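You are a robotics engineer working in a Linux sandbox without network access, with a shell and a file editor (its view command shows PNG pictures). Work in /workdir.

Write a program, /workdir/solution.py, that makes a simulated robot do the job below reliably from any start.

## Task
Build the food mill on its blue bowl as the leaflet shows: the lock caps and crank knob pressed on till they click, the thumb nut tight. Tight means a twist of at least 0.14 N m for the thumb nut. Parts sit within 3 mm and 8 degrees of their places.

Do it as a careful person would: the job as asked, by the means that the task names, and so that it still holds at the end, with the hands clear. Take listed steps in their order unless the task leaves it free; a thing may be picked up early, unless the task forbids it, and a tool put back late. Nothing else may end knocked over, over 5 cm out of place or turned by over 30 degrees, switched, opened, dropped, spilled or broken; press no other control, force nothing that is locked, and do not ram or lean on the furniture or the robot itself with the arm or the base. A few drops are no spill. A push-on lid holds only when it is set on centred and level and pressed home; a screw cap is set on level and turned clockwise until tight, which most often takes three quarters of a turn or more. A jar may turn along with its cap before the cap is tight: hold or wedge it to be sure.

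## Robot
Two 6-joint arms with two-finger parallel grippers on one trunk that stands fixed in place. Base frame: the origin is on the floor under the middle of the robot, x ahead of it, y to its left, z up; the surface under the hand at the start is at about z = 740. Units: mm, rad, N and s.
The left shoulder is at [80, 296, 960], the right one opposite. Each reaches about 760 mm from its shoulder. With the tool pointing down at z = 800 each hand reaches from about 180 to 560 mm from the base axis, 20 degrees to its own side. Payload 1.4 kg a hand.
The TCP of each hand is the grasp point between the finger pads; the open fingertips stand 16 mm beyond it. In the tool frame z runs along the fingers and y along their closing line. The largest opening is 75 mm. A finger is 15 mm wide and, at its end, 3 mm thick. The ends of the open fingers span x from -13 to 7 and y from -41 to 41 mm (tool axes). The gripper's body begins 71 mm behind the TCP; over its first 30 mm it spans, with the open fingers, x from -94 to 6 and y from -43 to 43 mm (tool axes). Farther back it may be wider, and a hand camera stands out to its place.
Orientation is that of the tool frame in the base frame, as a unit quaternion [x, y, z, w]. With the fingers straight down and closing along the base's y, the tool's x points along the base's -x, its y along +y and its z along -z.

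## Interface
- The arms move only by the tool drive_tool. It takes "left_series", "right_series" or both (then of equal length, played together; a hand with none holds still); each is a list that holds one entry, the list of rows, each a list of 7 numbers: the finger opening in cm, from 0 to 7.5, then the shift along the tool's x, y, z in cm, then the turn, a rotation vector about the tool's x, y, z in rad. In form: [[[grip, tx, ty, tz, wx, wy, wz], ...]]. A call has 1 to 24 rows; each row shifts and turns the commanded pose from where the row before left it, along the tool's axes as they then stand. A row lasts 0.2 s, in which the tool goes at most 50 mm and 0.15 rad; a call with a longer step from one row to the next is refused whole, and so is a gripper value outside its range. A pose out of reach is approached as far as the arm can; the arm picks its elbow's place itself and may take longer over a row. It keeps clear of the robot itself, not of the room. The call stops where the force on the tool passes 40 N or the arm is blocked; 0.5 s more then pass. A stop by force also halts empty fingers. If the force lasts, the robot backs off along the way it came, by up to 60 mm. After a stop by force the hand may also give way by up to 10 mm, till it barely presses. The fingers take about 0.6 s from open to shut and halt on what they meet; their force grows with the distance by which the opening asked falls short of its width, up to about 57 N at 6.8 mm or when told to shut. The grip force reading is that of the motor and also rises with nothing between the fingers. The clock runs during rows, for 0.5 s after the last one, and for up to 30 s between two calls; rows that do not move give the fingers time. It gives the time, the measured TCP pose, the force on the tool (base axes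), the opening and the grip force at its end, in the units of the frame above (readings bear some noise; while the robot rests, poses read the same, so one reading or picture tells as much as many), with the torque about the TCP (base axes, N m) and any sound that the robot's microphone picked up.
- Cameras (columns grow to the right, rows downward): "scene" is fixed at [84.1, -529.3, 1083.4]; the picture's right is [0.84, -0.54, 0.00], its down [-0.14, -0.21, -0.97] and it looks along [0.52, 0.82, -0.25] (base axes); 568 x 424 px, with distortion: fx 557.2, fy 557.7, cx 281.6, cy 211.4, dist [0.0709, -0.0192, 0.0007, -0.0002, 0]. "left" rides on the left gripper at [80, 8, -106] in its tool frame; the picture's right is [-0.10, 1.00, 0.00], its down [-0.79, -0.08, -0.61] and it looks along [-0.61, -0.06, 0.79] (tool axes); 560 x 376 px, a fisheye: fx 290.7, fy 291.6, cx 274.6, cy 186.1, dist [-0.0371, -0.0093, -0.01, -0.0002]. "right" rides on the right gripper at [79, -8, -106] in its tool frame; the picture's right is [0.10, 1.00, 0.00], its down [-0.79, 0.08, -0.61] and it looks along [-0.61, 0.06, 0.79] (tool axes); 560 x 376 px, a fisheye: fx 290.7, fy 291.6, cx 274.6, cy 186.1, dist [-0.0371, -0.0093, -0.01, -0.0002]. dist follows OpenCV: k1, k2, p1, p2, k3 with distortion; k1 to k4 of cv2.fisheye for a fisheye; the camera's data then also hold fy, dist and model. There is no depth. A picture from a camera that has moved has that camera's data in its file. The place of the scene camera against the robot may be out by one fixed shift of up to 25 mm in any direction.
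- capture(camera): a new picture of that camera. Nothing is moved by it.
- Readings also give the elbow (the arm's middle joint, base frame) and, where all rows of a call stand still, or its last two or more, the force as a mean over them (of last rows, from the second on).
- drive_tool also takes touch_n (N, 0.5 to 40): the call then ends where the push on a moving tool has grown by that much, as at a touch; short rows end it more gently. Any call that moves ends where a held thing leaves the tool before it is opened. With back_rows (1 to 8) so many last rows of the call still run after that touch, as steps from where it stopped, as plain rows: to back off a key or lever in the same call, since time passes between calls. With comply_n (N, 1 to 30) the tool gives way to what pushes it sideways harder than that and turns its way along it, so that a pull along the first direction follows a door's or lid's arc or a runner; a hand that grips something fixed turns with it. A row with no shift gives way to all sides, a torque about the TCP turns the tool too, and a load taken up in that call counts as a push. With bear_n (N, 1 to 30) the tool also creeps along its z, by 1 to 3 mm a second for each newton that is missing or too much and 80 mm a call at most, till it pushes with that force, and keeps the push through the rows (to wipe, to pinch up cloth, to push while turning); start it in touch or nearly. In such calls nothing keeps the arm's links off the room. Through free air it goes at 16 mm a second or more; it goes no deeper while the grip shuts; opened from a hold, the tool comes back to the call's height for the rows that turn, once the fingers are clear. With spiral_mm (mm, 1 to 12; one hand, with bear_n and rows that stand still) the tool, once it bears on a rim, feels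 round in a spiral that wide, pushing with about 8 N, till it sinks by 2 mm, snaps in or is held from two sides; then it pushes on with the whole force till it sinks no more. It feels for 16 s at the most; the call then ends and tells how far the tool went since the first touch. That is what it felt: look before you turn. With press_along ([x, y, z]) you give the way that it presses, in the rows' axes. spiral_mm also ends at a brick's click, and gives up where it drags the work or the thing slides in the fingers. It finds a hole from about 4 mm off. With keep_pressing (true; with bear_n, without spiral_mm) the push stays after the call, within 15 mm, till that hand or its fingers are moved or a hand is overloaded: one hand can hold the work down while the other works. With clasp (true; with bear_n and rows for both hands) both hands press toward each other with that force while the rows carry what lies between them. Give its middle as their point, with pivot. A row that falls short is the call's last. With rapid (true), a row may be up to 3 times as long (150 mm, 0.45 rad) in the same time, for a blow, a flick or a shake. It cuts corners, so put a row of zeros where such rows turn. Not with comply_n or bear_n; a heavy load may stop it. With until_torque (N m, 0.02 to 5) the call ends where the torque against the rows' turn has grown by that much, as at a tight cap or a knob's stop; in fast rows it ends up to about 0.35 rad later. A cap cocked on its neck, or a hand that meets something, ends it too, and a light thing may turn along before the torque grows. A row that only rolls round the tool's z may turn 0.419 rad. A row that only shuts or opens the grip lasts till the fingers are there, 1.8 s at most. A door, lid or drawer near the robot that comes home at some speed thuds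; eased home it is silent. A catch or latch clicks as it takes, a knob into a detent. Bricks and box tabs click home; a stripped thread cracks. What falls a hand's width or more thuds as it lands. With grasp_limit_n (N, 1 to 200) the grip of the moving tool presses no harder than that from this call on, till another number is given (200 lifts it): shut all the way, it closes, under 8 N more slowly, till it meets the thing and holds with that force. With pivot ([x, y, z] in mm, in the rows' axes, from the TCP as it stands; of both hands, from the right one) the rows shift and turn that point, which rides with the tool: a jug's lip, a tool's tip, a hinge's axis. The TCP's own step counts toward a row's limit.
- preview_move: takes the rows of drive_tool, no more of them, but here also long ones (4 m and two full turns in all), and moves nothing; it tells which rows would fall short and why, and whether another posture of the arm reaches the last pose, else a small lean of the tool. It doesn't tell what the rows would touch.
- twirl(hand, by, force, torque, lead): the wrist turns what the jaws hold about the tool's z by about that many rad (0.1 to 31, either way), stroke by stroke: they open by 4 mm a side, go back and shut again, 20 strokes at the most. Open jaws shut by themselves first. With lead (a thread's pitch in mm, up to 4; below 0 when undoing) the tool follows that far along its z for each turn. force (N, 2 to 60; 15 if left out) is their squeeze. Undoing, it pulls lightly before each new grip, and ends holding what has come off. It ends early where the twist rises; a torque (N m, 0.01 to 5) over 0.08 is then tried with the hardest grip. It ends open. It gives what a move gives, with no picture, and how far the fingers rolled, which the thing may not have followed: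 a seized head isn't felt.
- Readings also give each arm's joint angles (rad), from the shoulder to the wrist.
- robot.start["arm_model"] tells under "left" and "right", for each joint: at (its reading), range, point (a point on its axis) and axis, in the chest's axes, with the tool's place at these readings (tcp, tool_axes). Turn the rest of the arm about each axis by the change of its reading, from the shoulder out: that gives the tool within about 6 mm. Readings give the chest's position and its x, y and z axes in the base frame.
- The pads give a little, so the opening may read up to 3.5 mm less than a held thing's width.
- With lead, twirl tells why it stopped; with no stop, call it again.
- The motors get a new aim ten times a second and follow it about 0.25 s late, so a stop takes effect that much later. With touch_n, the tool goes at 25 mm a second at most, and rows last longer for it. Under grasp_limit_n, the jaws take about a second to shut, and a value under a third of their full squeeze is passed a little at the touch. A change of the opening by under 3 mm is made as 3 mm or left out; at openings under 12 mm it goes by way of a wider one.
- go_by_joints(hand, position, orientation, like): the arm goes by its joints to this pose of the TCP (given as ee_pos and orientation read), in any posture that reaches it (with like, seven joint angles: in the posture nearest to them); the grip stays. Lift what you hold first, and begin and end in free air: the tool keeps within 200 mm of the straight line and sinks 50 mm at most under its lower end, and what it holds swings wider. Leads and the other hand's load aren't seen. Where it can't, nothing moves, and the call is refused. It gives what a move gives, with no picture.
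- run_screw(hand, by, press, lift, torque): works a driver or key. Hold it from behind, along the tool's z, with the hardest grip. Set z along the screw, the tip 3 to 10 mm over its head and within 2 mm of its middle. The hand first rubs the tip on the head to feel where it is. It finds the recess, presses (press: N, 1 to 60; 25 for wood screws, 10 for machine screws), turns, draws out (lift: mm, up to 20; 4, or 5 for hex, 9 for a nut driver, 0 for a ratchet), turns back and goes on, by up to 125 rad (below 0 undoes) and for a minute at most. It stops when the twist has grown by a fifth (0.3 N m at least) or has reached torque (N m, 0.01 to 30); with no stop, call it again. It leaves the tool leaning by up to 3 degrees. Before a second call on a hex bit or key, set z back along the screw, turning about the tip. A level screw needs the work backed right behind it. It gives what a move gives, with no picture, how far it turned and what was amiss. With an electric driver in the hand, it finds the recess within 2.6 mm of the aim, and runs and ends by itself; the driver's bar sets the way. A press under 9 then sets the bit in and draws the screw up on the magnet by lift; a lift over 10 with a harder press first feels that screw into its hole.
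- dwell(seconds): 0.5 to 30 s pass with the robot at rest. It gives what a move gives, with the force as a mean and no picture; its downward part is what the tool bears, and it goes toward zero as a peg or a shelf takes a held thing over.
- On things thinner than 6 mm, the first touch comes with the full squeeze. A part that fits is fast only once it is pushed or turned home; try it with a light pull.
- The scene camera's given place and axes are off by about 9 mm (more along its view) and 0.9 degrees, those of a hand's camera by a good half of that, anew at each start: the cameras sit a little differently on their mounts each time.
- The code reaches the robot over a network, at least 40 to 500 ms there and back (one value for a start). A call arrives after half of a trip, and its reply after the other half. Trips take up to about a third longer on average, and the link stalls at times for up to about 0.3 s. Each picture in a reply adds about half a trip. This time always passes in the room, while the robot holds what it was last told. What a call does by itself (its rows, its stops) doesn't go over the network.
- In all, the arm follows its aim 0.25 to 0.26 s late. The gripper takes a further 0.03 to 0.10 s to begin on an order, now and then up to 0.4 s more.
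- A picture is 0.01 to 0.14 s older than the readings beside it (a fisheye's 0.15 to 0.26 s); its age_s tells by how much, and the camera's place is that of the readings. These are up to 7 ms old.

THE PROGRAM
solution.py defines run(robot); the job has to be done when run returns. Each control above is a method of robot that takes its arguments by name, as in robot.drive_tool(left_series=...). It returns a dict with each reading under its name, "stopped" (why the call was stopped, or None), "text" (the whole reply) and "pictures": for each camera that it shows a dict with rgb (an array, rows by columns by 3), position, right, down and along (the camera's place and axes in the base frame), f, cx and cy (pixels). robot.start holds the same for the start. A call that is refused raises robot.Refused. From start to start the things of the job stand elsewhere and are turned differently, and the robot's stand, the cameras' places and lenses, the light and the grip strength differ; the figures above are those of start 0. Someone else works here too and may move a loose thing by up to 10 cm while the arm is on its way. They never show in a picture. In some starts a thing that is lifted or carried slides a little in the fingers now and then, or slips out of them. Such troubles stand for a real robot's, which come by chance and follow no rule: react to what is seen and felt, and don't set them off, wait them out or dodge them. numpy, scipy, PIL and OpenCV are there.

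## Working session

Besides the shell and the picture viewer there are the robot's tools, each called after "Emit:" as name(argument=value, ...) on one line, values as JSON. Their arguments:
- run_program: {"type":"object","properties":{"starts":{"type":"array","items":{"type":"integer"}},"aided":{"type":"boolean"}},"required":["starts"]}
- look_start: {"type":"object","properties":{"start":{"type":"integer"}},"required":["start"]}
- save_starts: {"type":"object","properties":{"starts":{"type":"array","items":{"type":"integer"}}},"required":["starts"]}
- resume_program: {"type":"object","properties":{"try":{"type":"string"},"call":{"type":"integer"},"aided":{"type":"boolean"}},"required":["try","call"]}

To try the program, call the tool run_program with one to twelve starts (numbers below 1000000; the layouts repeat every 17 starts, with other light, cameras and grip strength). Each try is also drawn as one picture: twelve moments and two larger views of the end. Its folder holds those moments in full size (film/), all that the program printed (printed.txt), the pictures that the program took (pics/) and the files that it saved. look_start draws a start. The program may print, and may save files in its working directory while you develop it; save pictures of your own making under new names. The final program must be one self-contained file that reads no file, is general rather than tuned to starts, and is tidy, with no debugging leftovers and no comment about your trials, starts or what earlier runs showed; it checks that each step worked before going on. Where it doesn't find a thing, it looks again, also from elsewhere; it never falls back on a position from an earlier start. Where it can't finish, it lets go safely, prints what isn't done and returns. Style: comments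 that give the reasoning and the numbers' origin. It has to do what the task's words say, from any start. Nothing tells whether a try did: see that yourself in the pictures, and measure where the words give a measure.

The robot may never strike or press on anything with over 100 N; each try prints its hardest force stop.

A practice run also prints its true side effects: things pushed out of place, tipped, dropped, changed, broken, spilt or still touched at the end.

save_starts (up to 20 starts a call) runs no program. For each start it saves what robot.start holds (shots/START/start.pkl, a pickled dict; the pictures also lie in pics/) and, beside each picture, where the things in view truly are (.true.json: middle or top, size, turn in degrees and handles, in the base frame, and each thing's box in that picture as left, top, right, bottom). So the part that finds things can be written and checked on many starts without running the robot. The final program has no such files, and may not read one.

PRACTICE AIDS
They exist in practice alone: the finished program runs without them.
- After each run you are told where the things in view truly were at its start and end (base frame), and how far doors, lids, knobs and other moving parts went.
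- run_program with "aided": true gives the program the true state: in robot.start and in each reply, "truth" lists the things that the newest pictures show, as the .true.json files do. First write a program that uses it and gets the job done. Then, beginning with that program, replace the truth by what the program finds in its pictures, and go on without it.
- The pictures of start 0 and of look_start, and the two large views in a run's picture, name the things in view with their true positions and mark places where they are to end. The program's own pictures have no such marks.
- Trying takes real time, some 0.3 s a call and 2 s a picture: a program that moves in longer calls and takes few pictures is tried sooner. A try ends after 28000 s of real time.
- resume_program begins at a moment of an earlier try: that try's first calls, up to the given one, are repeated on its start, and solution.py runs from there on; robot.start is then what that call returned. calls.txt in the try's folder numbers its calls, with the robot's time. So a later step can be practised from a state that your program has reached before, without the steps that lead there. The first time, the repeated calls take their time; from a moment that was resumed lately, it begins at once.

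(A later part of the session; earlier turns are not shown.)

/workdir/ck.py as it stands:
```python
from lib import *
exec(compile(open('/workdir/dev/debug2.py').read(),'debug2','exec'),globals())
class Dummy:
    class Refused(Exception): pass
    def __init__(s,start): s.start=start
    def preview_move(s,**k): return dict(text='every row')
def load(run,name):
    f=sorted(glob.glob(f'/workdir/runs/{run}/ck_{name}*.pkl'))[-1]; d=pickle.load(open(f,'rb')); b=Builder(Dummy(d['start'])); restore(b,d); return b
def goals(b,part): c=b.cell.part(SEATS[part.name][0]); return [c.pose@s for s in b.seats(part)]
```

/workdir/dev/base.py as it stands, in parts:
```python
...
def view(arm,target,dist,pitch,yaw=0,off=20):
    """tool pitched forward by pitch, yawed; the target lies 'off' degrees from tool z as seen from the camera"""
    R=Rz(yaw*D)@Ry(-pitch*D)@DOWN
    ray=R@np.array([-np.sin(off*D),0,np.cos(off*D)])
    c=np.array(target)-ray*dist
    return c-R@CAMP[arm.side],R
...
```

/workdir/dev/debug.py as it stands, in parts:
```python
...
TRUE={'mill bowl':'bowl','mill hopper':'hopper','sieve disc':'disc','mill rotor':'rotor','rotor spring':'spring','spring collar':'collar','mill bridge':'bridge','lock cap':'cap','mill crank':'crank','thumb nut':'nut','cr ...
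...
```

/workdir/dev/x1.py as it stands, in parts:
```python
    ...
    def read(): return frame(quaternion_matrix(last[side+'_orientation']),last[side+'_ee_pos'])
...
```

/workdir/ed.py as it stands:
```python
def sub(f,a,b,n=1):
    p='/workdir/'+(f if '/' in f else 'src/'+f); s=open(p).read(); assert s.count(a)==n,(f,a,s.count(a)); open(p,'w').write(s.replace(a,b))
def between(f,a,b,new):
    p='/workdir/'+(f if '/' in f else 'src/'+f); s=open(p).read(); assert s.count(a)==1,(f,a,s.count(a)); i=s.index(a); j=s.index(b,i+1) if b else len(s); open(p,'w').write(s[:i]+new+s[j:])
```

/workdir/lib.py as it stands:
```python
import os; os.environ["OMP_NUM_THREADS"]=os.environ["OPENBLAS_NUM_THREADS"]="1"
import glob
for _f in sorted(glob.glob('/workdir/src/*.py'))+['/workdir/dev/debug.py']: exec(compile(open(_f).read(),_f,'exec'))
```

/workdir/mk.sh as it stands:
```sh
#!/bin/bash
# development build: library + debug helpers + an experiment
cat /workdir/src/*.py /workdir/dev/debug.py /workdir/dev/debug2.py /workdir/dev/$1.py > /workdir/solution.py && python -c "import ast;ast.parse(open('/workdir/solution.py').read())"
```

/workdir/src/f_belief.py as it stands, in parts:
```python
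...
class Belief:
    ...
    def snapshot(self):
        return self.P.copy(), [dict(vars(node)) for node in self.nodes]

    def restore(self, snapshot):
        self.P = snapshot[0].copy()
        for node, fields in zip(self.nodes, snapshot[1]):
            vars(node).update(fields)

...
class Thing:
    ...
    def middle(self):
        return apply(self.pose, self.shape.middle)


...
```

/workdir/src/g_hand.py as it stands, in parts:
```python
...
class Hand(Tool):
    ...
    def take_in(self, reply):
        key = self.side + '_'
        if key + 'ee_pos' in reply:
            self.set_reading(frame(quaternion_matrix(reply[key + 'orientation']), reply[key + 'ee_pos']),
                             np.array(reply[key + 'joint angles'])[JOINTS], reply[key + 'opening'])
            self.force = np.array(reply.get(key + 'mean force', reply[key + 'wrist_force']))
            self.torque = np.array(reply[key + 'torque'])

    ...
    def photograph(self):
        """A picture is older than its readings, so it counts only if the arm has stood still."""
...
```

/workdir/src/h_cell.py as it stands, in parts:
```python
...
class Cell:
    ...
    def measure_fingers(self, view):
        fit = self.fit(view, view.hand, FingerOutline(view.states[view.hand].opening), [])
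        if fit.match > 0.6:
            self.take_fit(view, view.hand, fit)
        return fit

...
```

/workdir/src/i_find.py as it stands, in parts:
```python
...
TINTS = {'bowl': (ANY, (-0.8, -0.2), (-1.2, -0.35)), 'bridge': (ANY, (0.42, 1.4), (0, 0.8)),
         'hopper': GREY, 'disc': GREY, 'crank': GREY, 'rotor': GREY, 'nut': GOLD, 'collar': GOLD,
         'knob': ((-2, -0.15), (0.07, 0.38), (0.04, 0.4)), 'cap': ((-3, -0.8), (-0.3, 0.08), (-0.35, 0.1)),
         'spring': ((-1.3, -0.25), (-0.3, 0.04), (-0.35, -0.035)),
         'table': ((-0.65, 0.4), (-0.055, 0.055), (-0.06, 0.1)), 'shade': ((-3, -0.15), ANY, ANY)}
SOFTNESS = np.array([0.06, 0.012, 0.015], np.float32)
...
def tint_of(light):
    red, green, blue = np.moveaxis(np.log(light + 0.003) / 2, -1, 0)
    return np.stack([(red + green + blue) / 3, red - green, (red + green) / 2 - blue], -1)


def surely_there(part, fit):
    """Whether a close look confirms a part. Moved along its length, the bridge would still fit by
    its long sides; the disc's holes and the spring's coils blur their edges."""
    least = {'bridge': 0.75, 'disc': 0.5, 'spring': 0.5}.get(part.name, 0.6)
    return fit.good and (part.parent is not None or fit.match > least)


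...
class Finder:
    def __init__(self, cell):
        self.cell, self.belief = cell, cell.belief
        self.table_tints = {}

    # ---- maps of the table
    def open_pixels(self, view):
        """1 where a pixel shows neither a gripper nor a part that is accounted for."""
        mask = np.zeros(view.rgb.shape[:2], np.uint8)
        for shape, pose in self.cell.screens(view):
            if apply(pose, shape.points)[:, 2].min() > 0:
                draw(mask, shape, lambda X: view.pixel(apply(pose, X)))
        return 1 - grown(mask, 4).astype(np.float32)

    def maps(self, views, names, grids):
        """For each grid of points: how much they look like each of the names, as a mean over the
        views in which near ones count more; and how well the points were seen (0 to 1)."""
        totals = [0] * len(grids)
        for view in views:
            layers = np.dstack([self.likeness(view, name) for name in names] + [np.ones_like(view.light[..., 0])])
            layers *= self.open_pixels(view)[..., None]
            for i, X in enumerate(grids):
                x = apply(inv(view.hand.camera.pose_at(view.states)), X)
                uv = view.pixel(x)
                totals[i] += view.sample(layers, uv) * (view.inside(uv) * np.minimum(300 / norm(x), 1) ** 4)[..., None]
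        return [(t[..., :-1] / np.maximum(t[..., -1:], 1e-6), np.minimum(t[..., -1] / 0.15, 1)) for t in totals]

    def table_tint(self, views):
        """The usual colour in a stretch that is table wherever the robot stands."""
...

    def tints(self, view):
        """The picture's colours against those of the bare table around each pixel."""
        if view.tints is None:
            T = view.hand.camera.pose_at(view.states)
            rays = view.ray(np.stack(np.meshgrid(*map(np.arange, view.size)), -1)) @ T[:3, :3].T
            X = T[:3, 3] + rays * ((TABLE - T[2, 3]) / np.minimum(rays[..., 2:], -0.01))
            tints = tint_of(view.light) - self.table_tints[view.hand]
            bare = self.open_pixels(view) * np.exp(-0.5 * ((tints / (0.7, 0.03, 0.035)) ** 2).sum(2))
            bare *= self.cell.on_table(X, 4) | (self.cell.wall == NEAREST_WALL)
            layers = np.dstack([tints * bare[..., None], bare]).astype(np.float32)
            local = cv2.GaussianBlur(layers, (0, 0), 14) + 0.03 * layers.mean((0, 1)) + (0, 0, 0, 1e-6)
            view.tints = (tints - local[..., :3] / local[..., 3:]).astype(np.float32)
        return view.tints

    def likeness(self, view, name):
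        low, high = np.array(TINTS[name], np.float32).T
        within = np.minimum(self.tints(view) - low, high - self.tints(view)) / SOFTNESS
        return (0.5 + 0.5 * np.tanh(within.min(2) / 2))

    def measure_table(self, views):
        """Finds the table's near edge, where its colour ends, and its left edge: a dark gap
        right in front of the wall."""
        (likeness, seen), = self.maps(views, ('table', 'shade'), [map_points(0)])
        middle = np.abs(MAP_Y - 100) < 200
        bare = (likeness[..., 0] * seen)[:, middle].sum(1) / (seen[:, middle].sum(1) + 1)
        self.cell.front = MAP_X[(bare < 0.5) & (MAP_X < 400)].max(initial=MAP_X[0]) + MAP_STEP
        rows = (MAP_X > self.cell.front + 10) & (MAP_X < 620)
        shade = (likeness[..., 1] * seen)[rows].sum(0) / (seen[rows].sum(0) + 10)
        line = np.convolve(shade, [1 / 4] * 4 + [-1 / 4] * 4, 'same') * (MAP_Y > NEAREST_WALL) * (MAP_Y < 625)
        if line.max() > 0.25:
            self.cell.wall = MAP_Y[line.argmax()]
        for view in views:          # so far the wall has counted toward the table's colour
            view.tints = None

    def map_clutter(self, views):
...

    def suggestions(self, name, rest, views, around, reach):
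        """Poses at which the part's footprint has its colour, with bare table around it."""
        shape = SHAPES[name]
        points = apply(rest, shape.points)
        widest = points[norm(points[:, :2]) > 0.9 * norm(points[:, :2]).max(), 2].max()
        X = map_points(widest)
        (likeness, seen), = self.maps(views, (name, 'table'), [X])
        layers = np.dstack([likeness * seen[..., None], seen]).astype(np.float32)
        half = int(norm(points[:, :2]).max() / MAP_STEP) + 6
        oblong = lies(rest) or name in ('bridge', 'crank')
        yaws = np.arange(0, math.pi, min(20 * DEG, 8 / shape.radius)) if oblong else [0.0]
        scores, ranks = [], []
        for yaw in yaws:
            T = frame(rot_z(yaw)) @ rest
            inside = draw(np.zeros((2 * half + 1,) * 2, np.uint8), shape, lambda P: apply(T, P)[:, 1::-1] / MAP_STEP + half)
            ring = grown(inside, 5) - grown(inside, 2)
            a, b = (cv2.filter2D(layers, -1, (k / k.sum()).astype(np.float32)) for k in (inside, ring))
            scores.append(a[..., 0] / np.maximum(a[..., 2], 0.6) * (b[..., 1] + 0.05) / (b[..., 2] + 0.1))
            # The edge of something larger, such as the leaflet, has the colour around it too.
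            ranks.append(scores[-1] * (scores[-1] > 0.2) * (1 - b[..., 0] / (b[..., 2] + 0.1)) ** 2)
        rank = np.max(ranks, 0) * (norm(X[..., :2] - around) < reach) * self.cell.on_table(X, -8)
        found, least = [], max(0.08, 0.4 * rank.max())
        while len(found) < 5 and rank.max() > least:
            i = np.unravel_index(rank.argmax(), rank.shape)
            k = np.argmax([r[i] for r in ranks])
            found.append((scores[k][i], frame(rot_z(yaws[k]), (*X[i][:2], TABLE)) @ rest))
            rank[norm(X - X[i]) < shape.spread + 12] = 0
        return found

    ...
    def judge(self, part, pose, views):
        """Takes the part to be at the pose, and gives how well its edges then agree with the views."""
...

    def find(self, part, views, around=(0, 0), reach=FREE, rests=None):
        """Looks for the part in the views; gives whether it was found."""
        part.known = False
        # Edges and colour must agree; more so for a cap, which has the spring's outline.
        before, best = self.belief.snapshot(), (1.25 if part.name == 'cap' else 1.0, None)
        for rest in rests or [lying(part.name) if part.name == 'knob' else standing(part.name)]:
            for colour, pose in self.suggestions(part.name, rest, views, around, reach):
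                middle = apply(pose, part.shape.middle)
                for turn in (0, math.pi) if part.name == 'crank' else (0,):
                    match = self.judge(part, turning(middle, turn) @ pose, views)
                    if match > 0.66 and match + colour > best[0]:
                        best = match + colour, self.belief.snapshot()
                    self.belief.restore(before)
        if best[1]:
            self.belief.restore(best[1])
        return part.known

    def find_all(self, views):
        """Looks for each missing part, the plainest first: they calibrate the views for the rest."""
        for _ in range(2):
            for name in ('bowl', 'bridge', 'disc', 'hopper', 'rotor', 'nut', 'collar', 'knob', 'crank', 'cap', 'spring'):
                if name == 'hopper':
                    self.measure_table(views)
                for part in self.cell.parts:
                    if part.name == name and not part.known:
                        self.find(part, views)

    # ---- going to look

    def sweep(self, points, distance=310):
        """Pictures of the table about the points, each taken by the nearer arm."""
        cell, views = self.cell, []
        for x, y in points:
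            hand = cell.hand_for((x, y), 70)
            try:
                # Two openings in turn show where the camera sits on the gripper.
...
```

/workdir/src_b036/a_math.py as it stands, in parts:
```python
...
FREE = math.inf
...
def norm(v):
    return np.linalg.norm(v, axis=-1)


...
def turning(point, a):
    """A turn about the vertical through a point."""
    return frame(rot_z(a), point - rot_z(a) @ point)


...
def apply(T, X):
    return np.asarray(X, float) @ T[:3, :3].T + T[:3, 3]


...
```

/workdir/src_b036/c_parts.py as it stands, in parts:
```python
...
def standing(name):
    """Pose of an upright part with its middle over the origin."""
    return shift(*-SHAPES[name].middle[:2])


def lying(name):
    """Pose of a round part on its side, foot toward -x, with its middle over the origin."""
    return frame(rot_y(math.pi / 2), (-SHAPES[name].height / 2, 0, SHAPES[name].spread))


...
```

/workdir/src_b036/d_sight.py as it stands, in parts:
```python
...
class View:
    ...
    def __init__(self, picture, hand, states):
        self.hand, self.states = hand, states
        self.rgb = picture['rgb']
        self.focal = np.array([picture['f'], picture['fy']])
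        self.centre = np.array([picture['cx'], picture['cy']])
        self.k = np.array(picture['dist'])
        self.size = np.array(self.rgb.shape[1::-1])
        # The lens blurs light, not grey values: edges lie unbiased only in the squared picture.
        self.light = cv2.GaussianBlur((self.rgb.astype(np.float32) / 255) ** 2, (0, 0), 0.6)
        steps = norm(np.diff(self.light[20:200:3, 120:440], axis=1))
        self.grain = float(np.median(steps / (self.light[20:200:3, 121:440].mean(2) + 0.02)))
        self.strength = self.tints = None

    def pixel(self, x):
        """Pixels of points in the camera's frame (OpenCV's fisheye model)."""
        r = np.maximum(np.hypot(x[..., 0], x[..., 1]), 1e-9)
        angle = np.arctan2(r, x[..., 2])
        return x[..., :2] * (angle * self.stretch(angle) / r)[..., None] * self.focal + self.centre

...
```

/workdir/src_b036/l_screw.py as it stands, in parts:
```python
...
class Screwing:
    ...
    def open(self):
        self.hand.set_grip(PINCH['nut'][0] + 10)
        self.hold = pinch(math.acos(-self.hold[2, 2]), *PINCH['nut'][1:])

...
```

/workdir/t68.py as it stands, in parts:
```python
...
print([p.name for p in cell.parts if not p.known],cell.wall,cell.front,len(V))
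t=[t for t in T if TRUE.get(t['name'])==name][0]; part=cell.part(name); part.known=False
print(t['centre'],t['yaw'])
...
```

View /workdir/v/a.png

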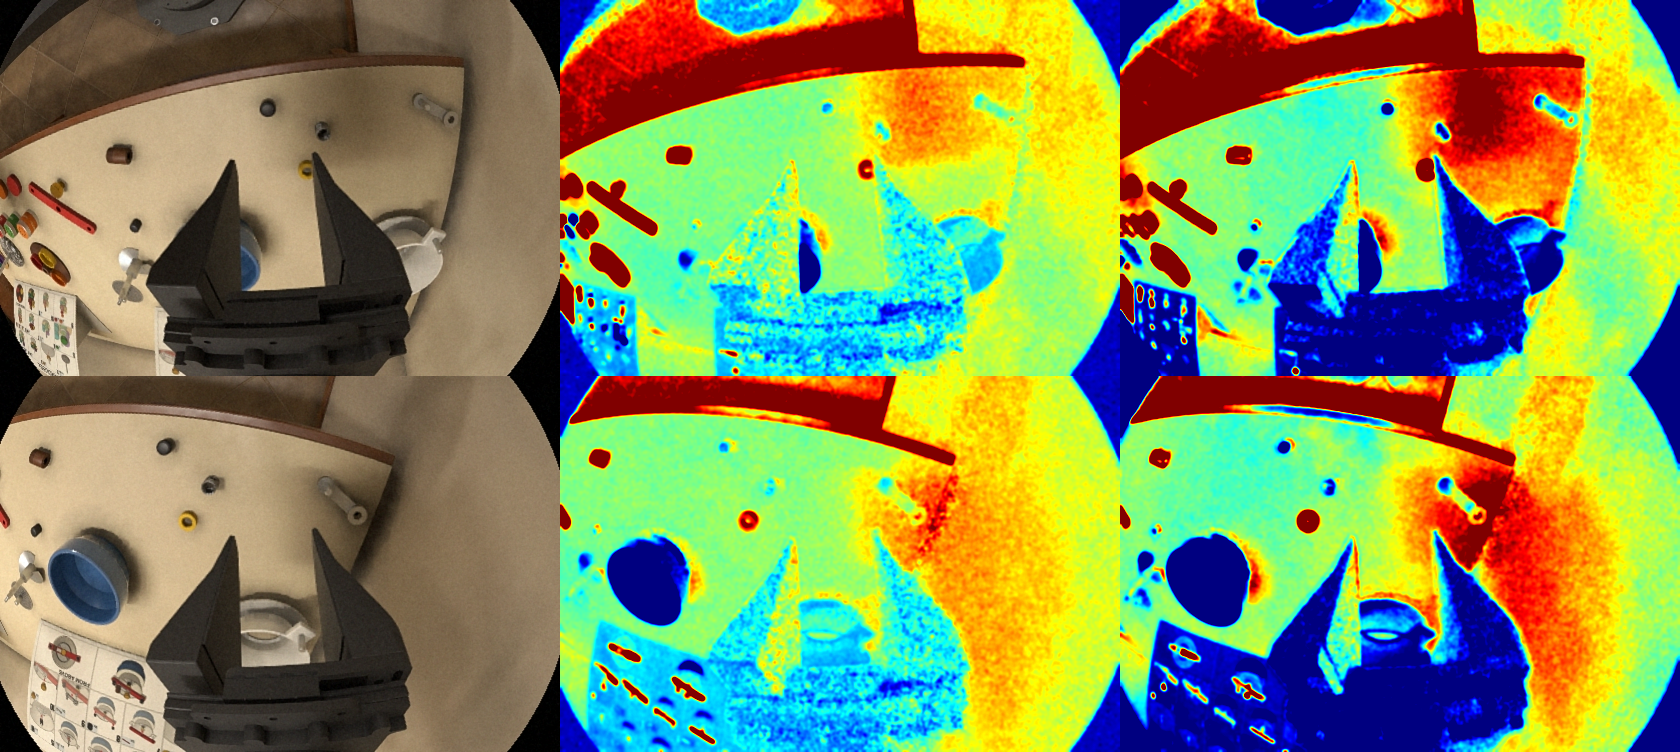

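```bash
cd /workdir && python - <<'E'
from ed import *
between('i_find.py','    def tints(self, view):','    def likeness(self','''    def tints(self, view):
        """The picture's colours against those of the bare table around each pixel. Shade tinges
        the table so that a grey part may pass for it; 'in_shade' goes by what prevails there."""
        if self.in_shade not in view.tints:
            tints, usual = tint_of(view.light) - self.table_tints[view.hand], 0
            if self.in_shade:
                scale = np.array([50, 300, 300])
                usual = (cv2.medianBlur(np.clip(128 + tints * scale, 0, 255).astype(np.uint8), 51) - 128.0) / scale
                usual *= usual[..., :1] < -0.2
            bare = self.open_pixels(view) * np.exp(-0.5 * (((tints - usual) / (0.7, 0.03, 0.035)) ** 2).sum(2))
            layers = np.dstack([tints * bare[..., None], bare]).astype(np.float32)
            local = cv2.GaussianBlur(layers, (0, 0), 14) + 0.03 * layers.mean((0, 1)) + (0, 0, 0, 1e-6)
            view.tints[self.in_shade] = (tints - local[..., :3] / local[..., 3:]).astype(np.float32)
        return view.tints[self.in_shade]

''')
sub('i_find.py','''        for view in views:          # so far the wall has counted toward the table's colour
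            view.tints = None
''','')
sub('i_find.py','''        self.table_tints = {}
''','''        self.table_tints, self.in_shade = {}, False
''')
sub('d_sight.py','self.strength = self.tints = None','self.strength, self.tints = None, {}')
E
sed -i 's/^t=\[t for t in T/F.in_shade=True\nt=[t for t in T/' t68.py; timeout 500 python t68.py 036_start52 38 crank
```

```text
['crank'] 492.5 302.5 14
[360.0, 448.0, 753.0] -118.0
sugg 0.59 [362. 448. 753.] 63
sugg 0.46 [722. 330. 753.] 89
sugg 0.29 [470. 495. 753.] 0
sugg 0.26 [795. 488. 753.] 0
sugg 0.49 [ 798. -345.  753.] 0
judge 0.771212124824524
[362.14 450.39 752.99]
2 left seen 1.00 scale 1.20 match 0.85 [438. 112.]
13 right seen 1.00 scale 2.50 match 0.77 [493. 285.]
18 right seen 1.00 scale 2.01 match 0.86 [517. 199.]
24 left seen 1.00 scale 1.06 match 0.83 [342. 128.]
27 left seen 0.33 scale 0.92 match 0.93 [378.  -4.]
```

View /workdir/v/a.png

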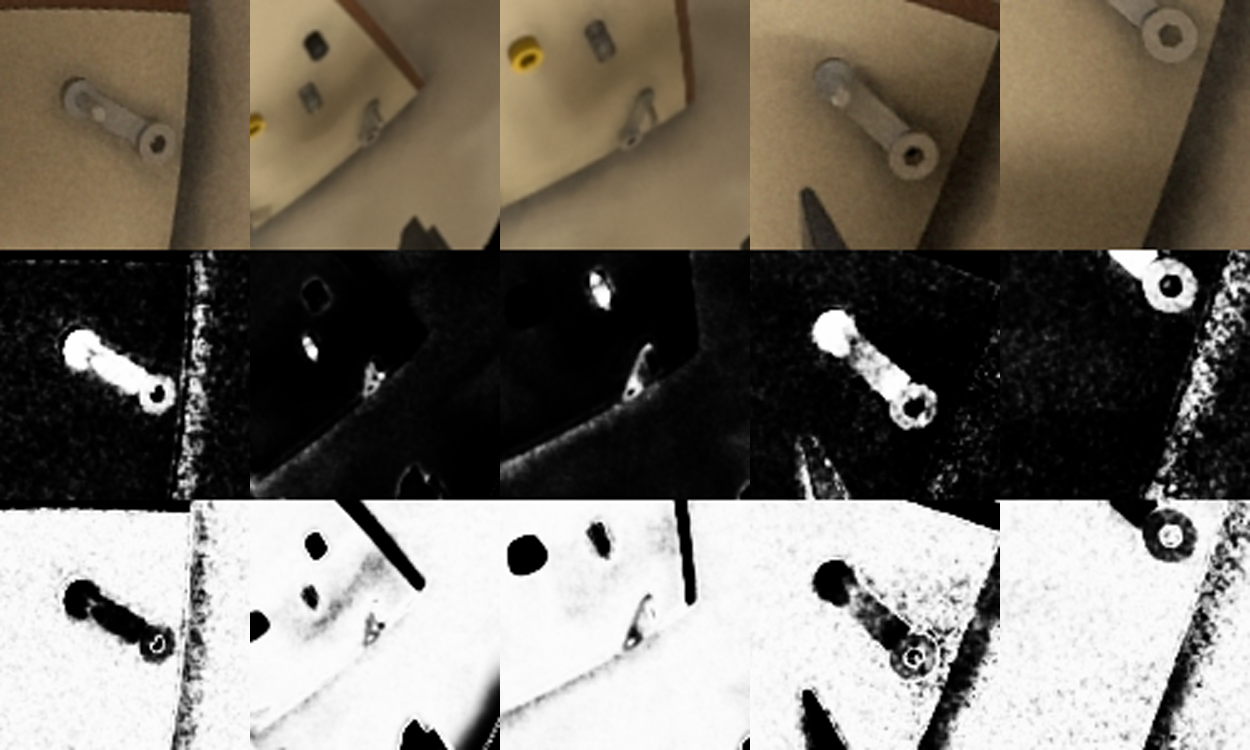

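```bash
cd /workdir && grep -n "in_shade" src/*.py | cut -c1-140 && cat > t70.py <<'E'
from ck import *
import sys
mode=int(sys.argv[1])
for run in sys.argv[2:]:
    t0=time.time()
    L=pickle.load(open(f'/workdir/runs/{run}/log.pkl','rb'))
    class R: start=L['start']
    cell=Cell(R); V=[]; T={}
    G=L['log']
    for i,(n,k,r) in enumerate(G[:45]):
        if len(V)>=10: break
        if n=='capture':
            for t in r.get('truth',[]): T.setdefault((t['name'],tuple(t['centre'])),t)
            if G[i+1][0]=='capture' and G[i+1][1]==k: continue
            R.capture=lambda **kw:r; v=getattr(cell,k['camera']).photograph(); v.index=i; V.append(v)
        else:
            for h in cell.hands: h.take_in(r)
    del L,G
    F=Finder(cell); F.in_shade=bool(mode)
    for v in V[:8]: cell.measure_fingers(v)
    for h in cell.hands: F.table_tints[h]=F.table_tint([v for v in V[:8] if v.hand is h])
    F.find_all(V[:8]); out=[]
    for p in cell.parts:
        ts=[t for t in T.values() if TRUE.get(t['name'])==p.name]
        if not p.known: out.append('miss '+p.name+str([np.int32(t['centre'][:2]).tolist() for t in ts]))
        elif not ts or min(norm((p.middle-t['centre'])[:2]) for t in ts)>16: out.append('WRONG '+p.name+str(p.middle.round()))
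    print(run,'wall %.0f front %.0f'%(cell.wall,cell.front),'%.0fs'%(time.time()-t0),*out,flush=True)
E
R=$(ls runs | grep -E "^0(23|24|28|36)_"); (timeout 1500 python t70.py 0 $R > s0.txt 2>&1 & timeout 1500 python t70.py 1 $R > s1.txt 2>&1; wait); paste -d'\n' s0.txt s1.txt | grep -E "miss|WRONG|Error" | cut -c1-150 | head -5; echo; echo "== 0"; grep -E "miss|WRONG|Error" s0.txt | cut -c1-150; echo "== 1"; grep -E "miss|WRONG|Error" s1.txt | cut -c1-150; wc -l s0.txt s1.txt
```

```text
src/i_find.py:64:        self.table_tints, self.in_shade = {}, False
src/i_find.py:102:        the table so that a grey part may pass for it; 'in_shade' goes by what prevails there."""
src/i_find.py:103:        if self.in_shade not in view.tints:
src/i_find.py:105:            if self.in_shade:
src/i_find.py:112:            view.tints[self.in_shade] = (tints - local[..., :3] / local[..., 3:]).astype(np.float32)
src/i_find.py:113:        return view.tints[self.in_shade]
023_start17 wall 600 front 265 15s miss crank[[382, 536]]
023_start17 wall 592 front 260 15s miss crank[[382, 536]]
023_start18 wall 490 front 302 12s miss crank[[360, 448]]
023_start23 wall 492 front 302 13s miss nut[[490, -200]]
023_start24 wall 562 front 230 13s miss knob[[390, 483]]

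== 0
023_start17 wall 600 front 265 15s miss crank[[382, 536]]
023_start18 wall 490 front 302 12s miss crank[[360, 448]]
023_start25 wall 455 front 268 15s miss rotor[[564, -33], [529, -102], [529, -103]]
ValueError: need at least one array to concatenate
== 1
023_start17 wall 592 front 260 15s miss crank[[382, 536]]
023_start23 wall 492 front 302 13s miss nut[[490, -200]]
023_start24 wall 562 front 230 13s miss knob[[390, 483]]
023_start25 wall 458 front 268 16s miss rotor[[564, -33], [529, -102], [529, -103]]
ValueError: need at least one array to concatenate
  21 s0.txt
  21 s1.txt
  42 total
```

```bash
cd /workdir && python - <<'E'
from ed import *
F='i_find.py'
sub(F,"self.table_tints, self.in_shade = {}, False","self.table_tints = {}")
sub(F,"def tints(self, view):","def tints(self, view, in_shade):")
p='src/'+F; s=open(p).read().replace('self.in_shade','in_shade'); open(p,'w').write(s)
sub(F,"def maps(self, views, names, grids):","def maps(self, views, names, grids, in_shade=False):")
sub(F,"""            layers = np.dstack([self.likeness(view, name) for name in names] + [np.ones_like(view.light[..., 0])])
""","""            tints = self.tints(view, in_shade)
            layers = np.dstack([likeness_to(name, tints) for name in names] + [np.ones_like(tints[..., 0])])
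""")
between(F,"    def likeness(self, view, name):","    def measure_table(","")
sub(F,"def surely_there(",'''def likeness_to(name, tints):
    low, high = np.array(TINTS[name], np.float32).T
    return 0.5 + 0.5 * np.tanh((np.minimum(tints - low, high - tints) / SOFTNESS).min(2) / 2)


def surely_there(''')
sub(F,"def suggestions(self, name, rest, views, around, reach):","def suggestions(self, name, rest, views, around, reach, in_shade):")
sub(F,"self.maps(views, (name, 'table'), [X])","self.maps(views, (name, 'table'), [X], in_shade)")
between(F,"    def find(self, part","    # ---- going to look",'''    def find(self, part, views, around=(0, 0), reach=FREE, rests=None, shades=(False, True)):
        """Looks for the part in the views; gives whether it was found."""
        part.known = False
        # Edges and colour must agree; more so for a cap, which has the spring's outline.
        before, best = self.belief.snapshot(), (1.25 if part.name == 'cap' else 1.0, None)
        for in_shade in shades:
            for rest in rests or [lying(part.name) if part.name == 'knob' else standing(part.name)]:
                for colour, pose in self.suggestions(part.name, rest, views, around, reach, in_shade):
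                    middle = apply(pose, part.shape.middle)
                    for turn in (0, math.pi) if part.name == 'crank' else (0,):
                        match = self.judge(part, turning(middle, turn) @ pose, views)
                        if match > 0.66 and match + colour > best[0]:
                            best = match + colour, self.belief.snapshot()
                        self.belief.restore(before)
            if best[1]:
                self.belief.restore(best[1])
                break
        return part.known

    def find_all(self, views):
        """Looks for each missing part, the plainest first: they calibrate the views for the rest."""
        for shades in ((False,), (False, True)):
            for name in ('bowl', 'bridge', 'disc', 'hopper', 'rotor', 'nut', 'collar', 'knob', 'crank', 'cap', 'spring'):
                if name == 'hopper':
                    self.measure_table(views)
                for part in self.cell.parts:
                    if part.name == name and not part.known:
                        self.find(part, views, shades=shades)

''')
E
sed -i 's/; F.in_shade=bool(mode)//' t70.py
python - <<'E'
s=open('/workdir/t70.py').read()
s=s.replace("    F=Finder(cell)\n","    F=Finder(cell)\n    if len({v.hand for v in V[:8]})<2: print(run,'skip',len(V)); continue\n")
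open('/workdir/t70.py','w').write(s)
E
(timeout 560 python t70.py 0 $(ls runs | grep -E "^0(28)_") 023_start{17,18,25} > s0.txt 2>&1 & timeout 560 python t70.py 0 $(ls runs | grep -E "^0(36)_") 023_start{23,24} > s1.txt 2>&1; wait); cut -c1-150 s0.txt s1.txt
```

```text
028_start34 wall 598 front 262 12s
028_start35 wall 495 front 300 13s
028_start36 wall 495 front 300 14s
028_start37 wall 495 front 372 15s miss disc[[715, -166]] miss cap[[442, -175], [425, 200]]
028_start38 wall 532 front 335 13s
028_start39 wall 495 front 305 13s
028_start40 wall 492 front 300 12s
028_start41 wall 562 front 230 12s
028_start42 wall 455 front 268 16s
028_start43 wall 418 front 232 17s
028_start44 wall 420 front 230 13s
028_start45 wall 492 front 302 13s
023_start17 wall 600 front 265 17s miss crank[[382, 536]]
023_start18 wall 490 front 302 16s
023_start25 wall 455 front 268 17s miss rotor[[564, -33], [529, -102], [529, -103]]
036_start46 wall 495 front 300 20s miss hopper[[549, 383]]
036_start47 wall 492 front 300 12s
036_start48 wall 458 front 265 14s
036_start49 wall 420 front 232 13s
036_start50 wall 528 front 268 13s
036_start51 wall 598 front 265 13s
036_start52 wall 492 front 302 15s
036_start53 wall 492 front 300 13s
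036_start54 wall 495 front 372 13s
036_start55 wall 532 front 340 13s
036_start56 wall 492 front 305 12s
036_start57 wall 495 front 300 13s
023_start23 wall 492 front 302 13s
023_start24 wall 565 front 230 13s
```

```bash
cd /workdir && ./mk.sh full && timeout 200 python mock2.py 036_start47 | cut -c1-200
```

```text
036_start47 L13 23s 1722 hop25 disR34 dis22 rot40 spr22 (l 0.78) col22 bri40 cap40 cap22 cra22 nut28 swing -50 50 p30 kno14
```

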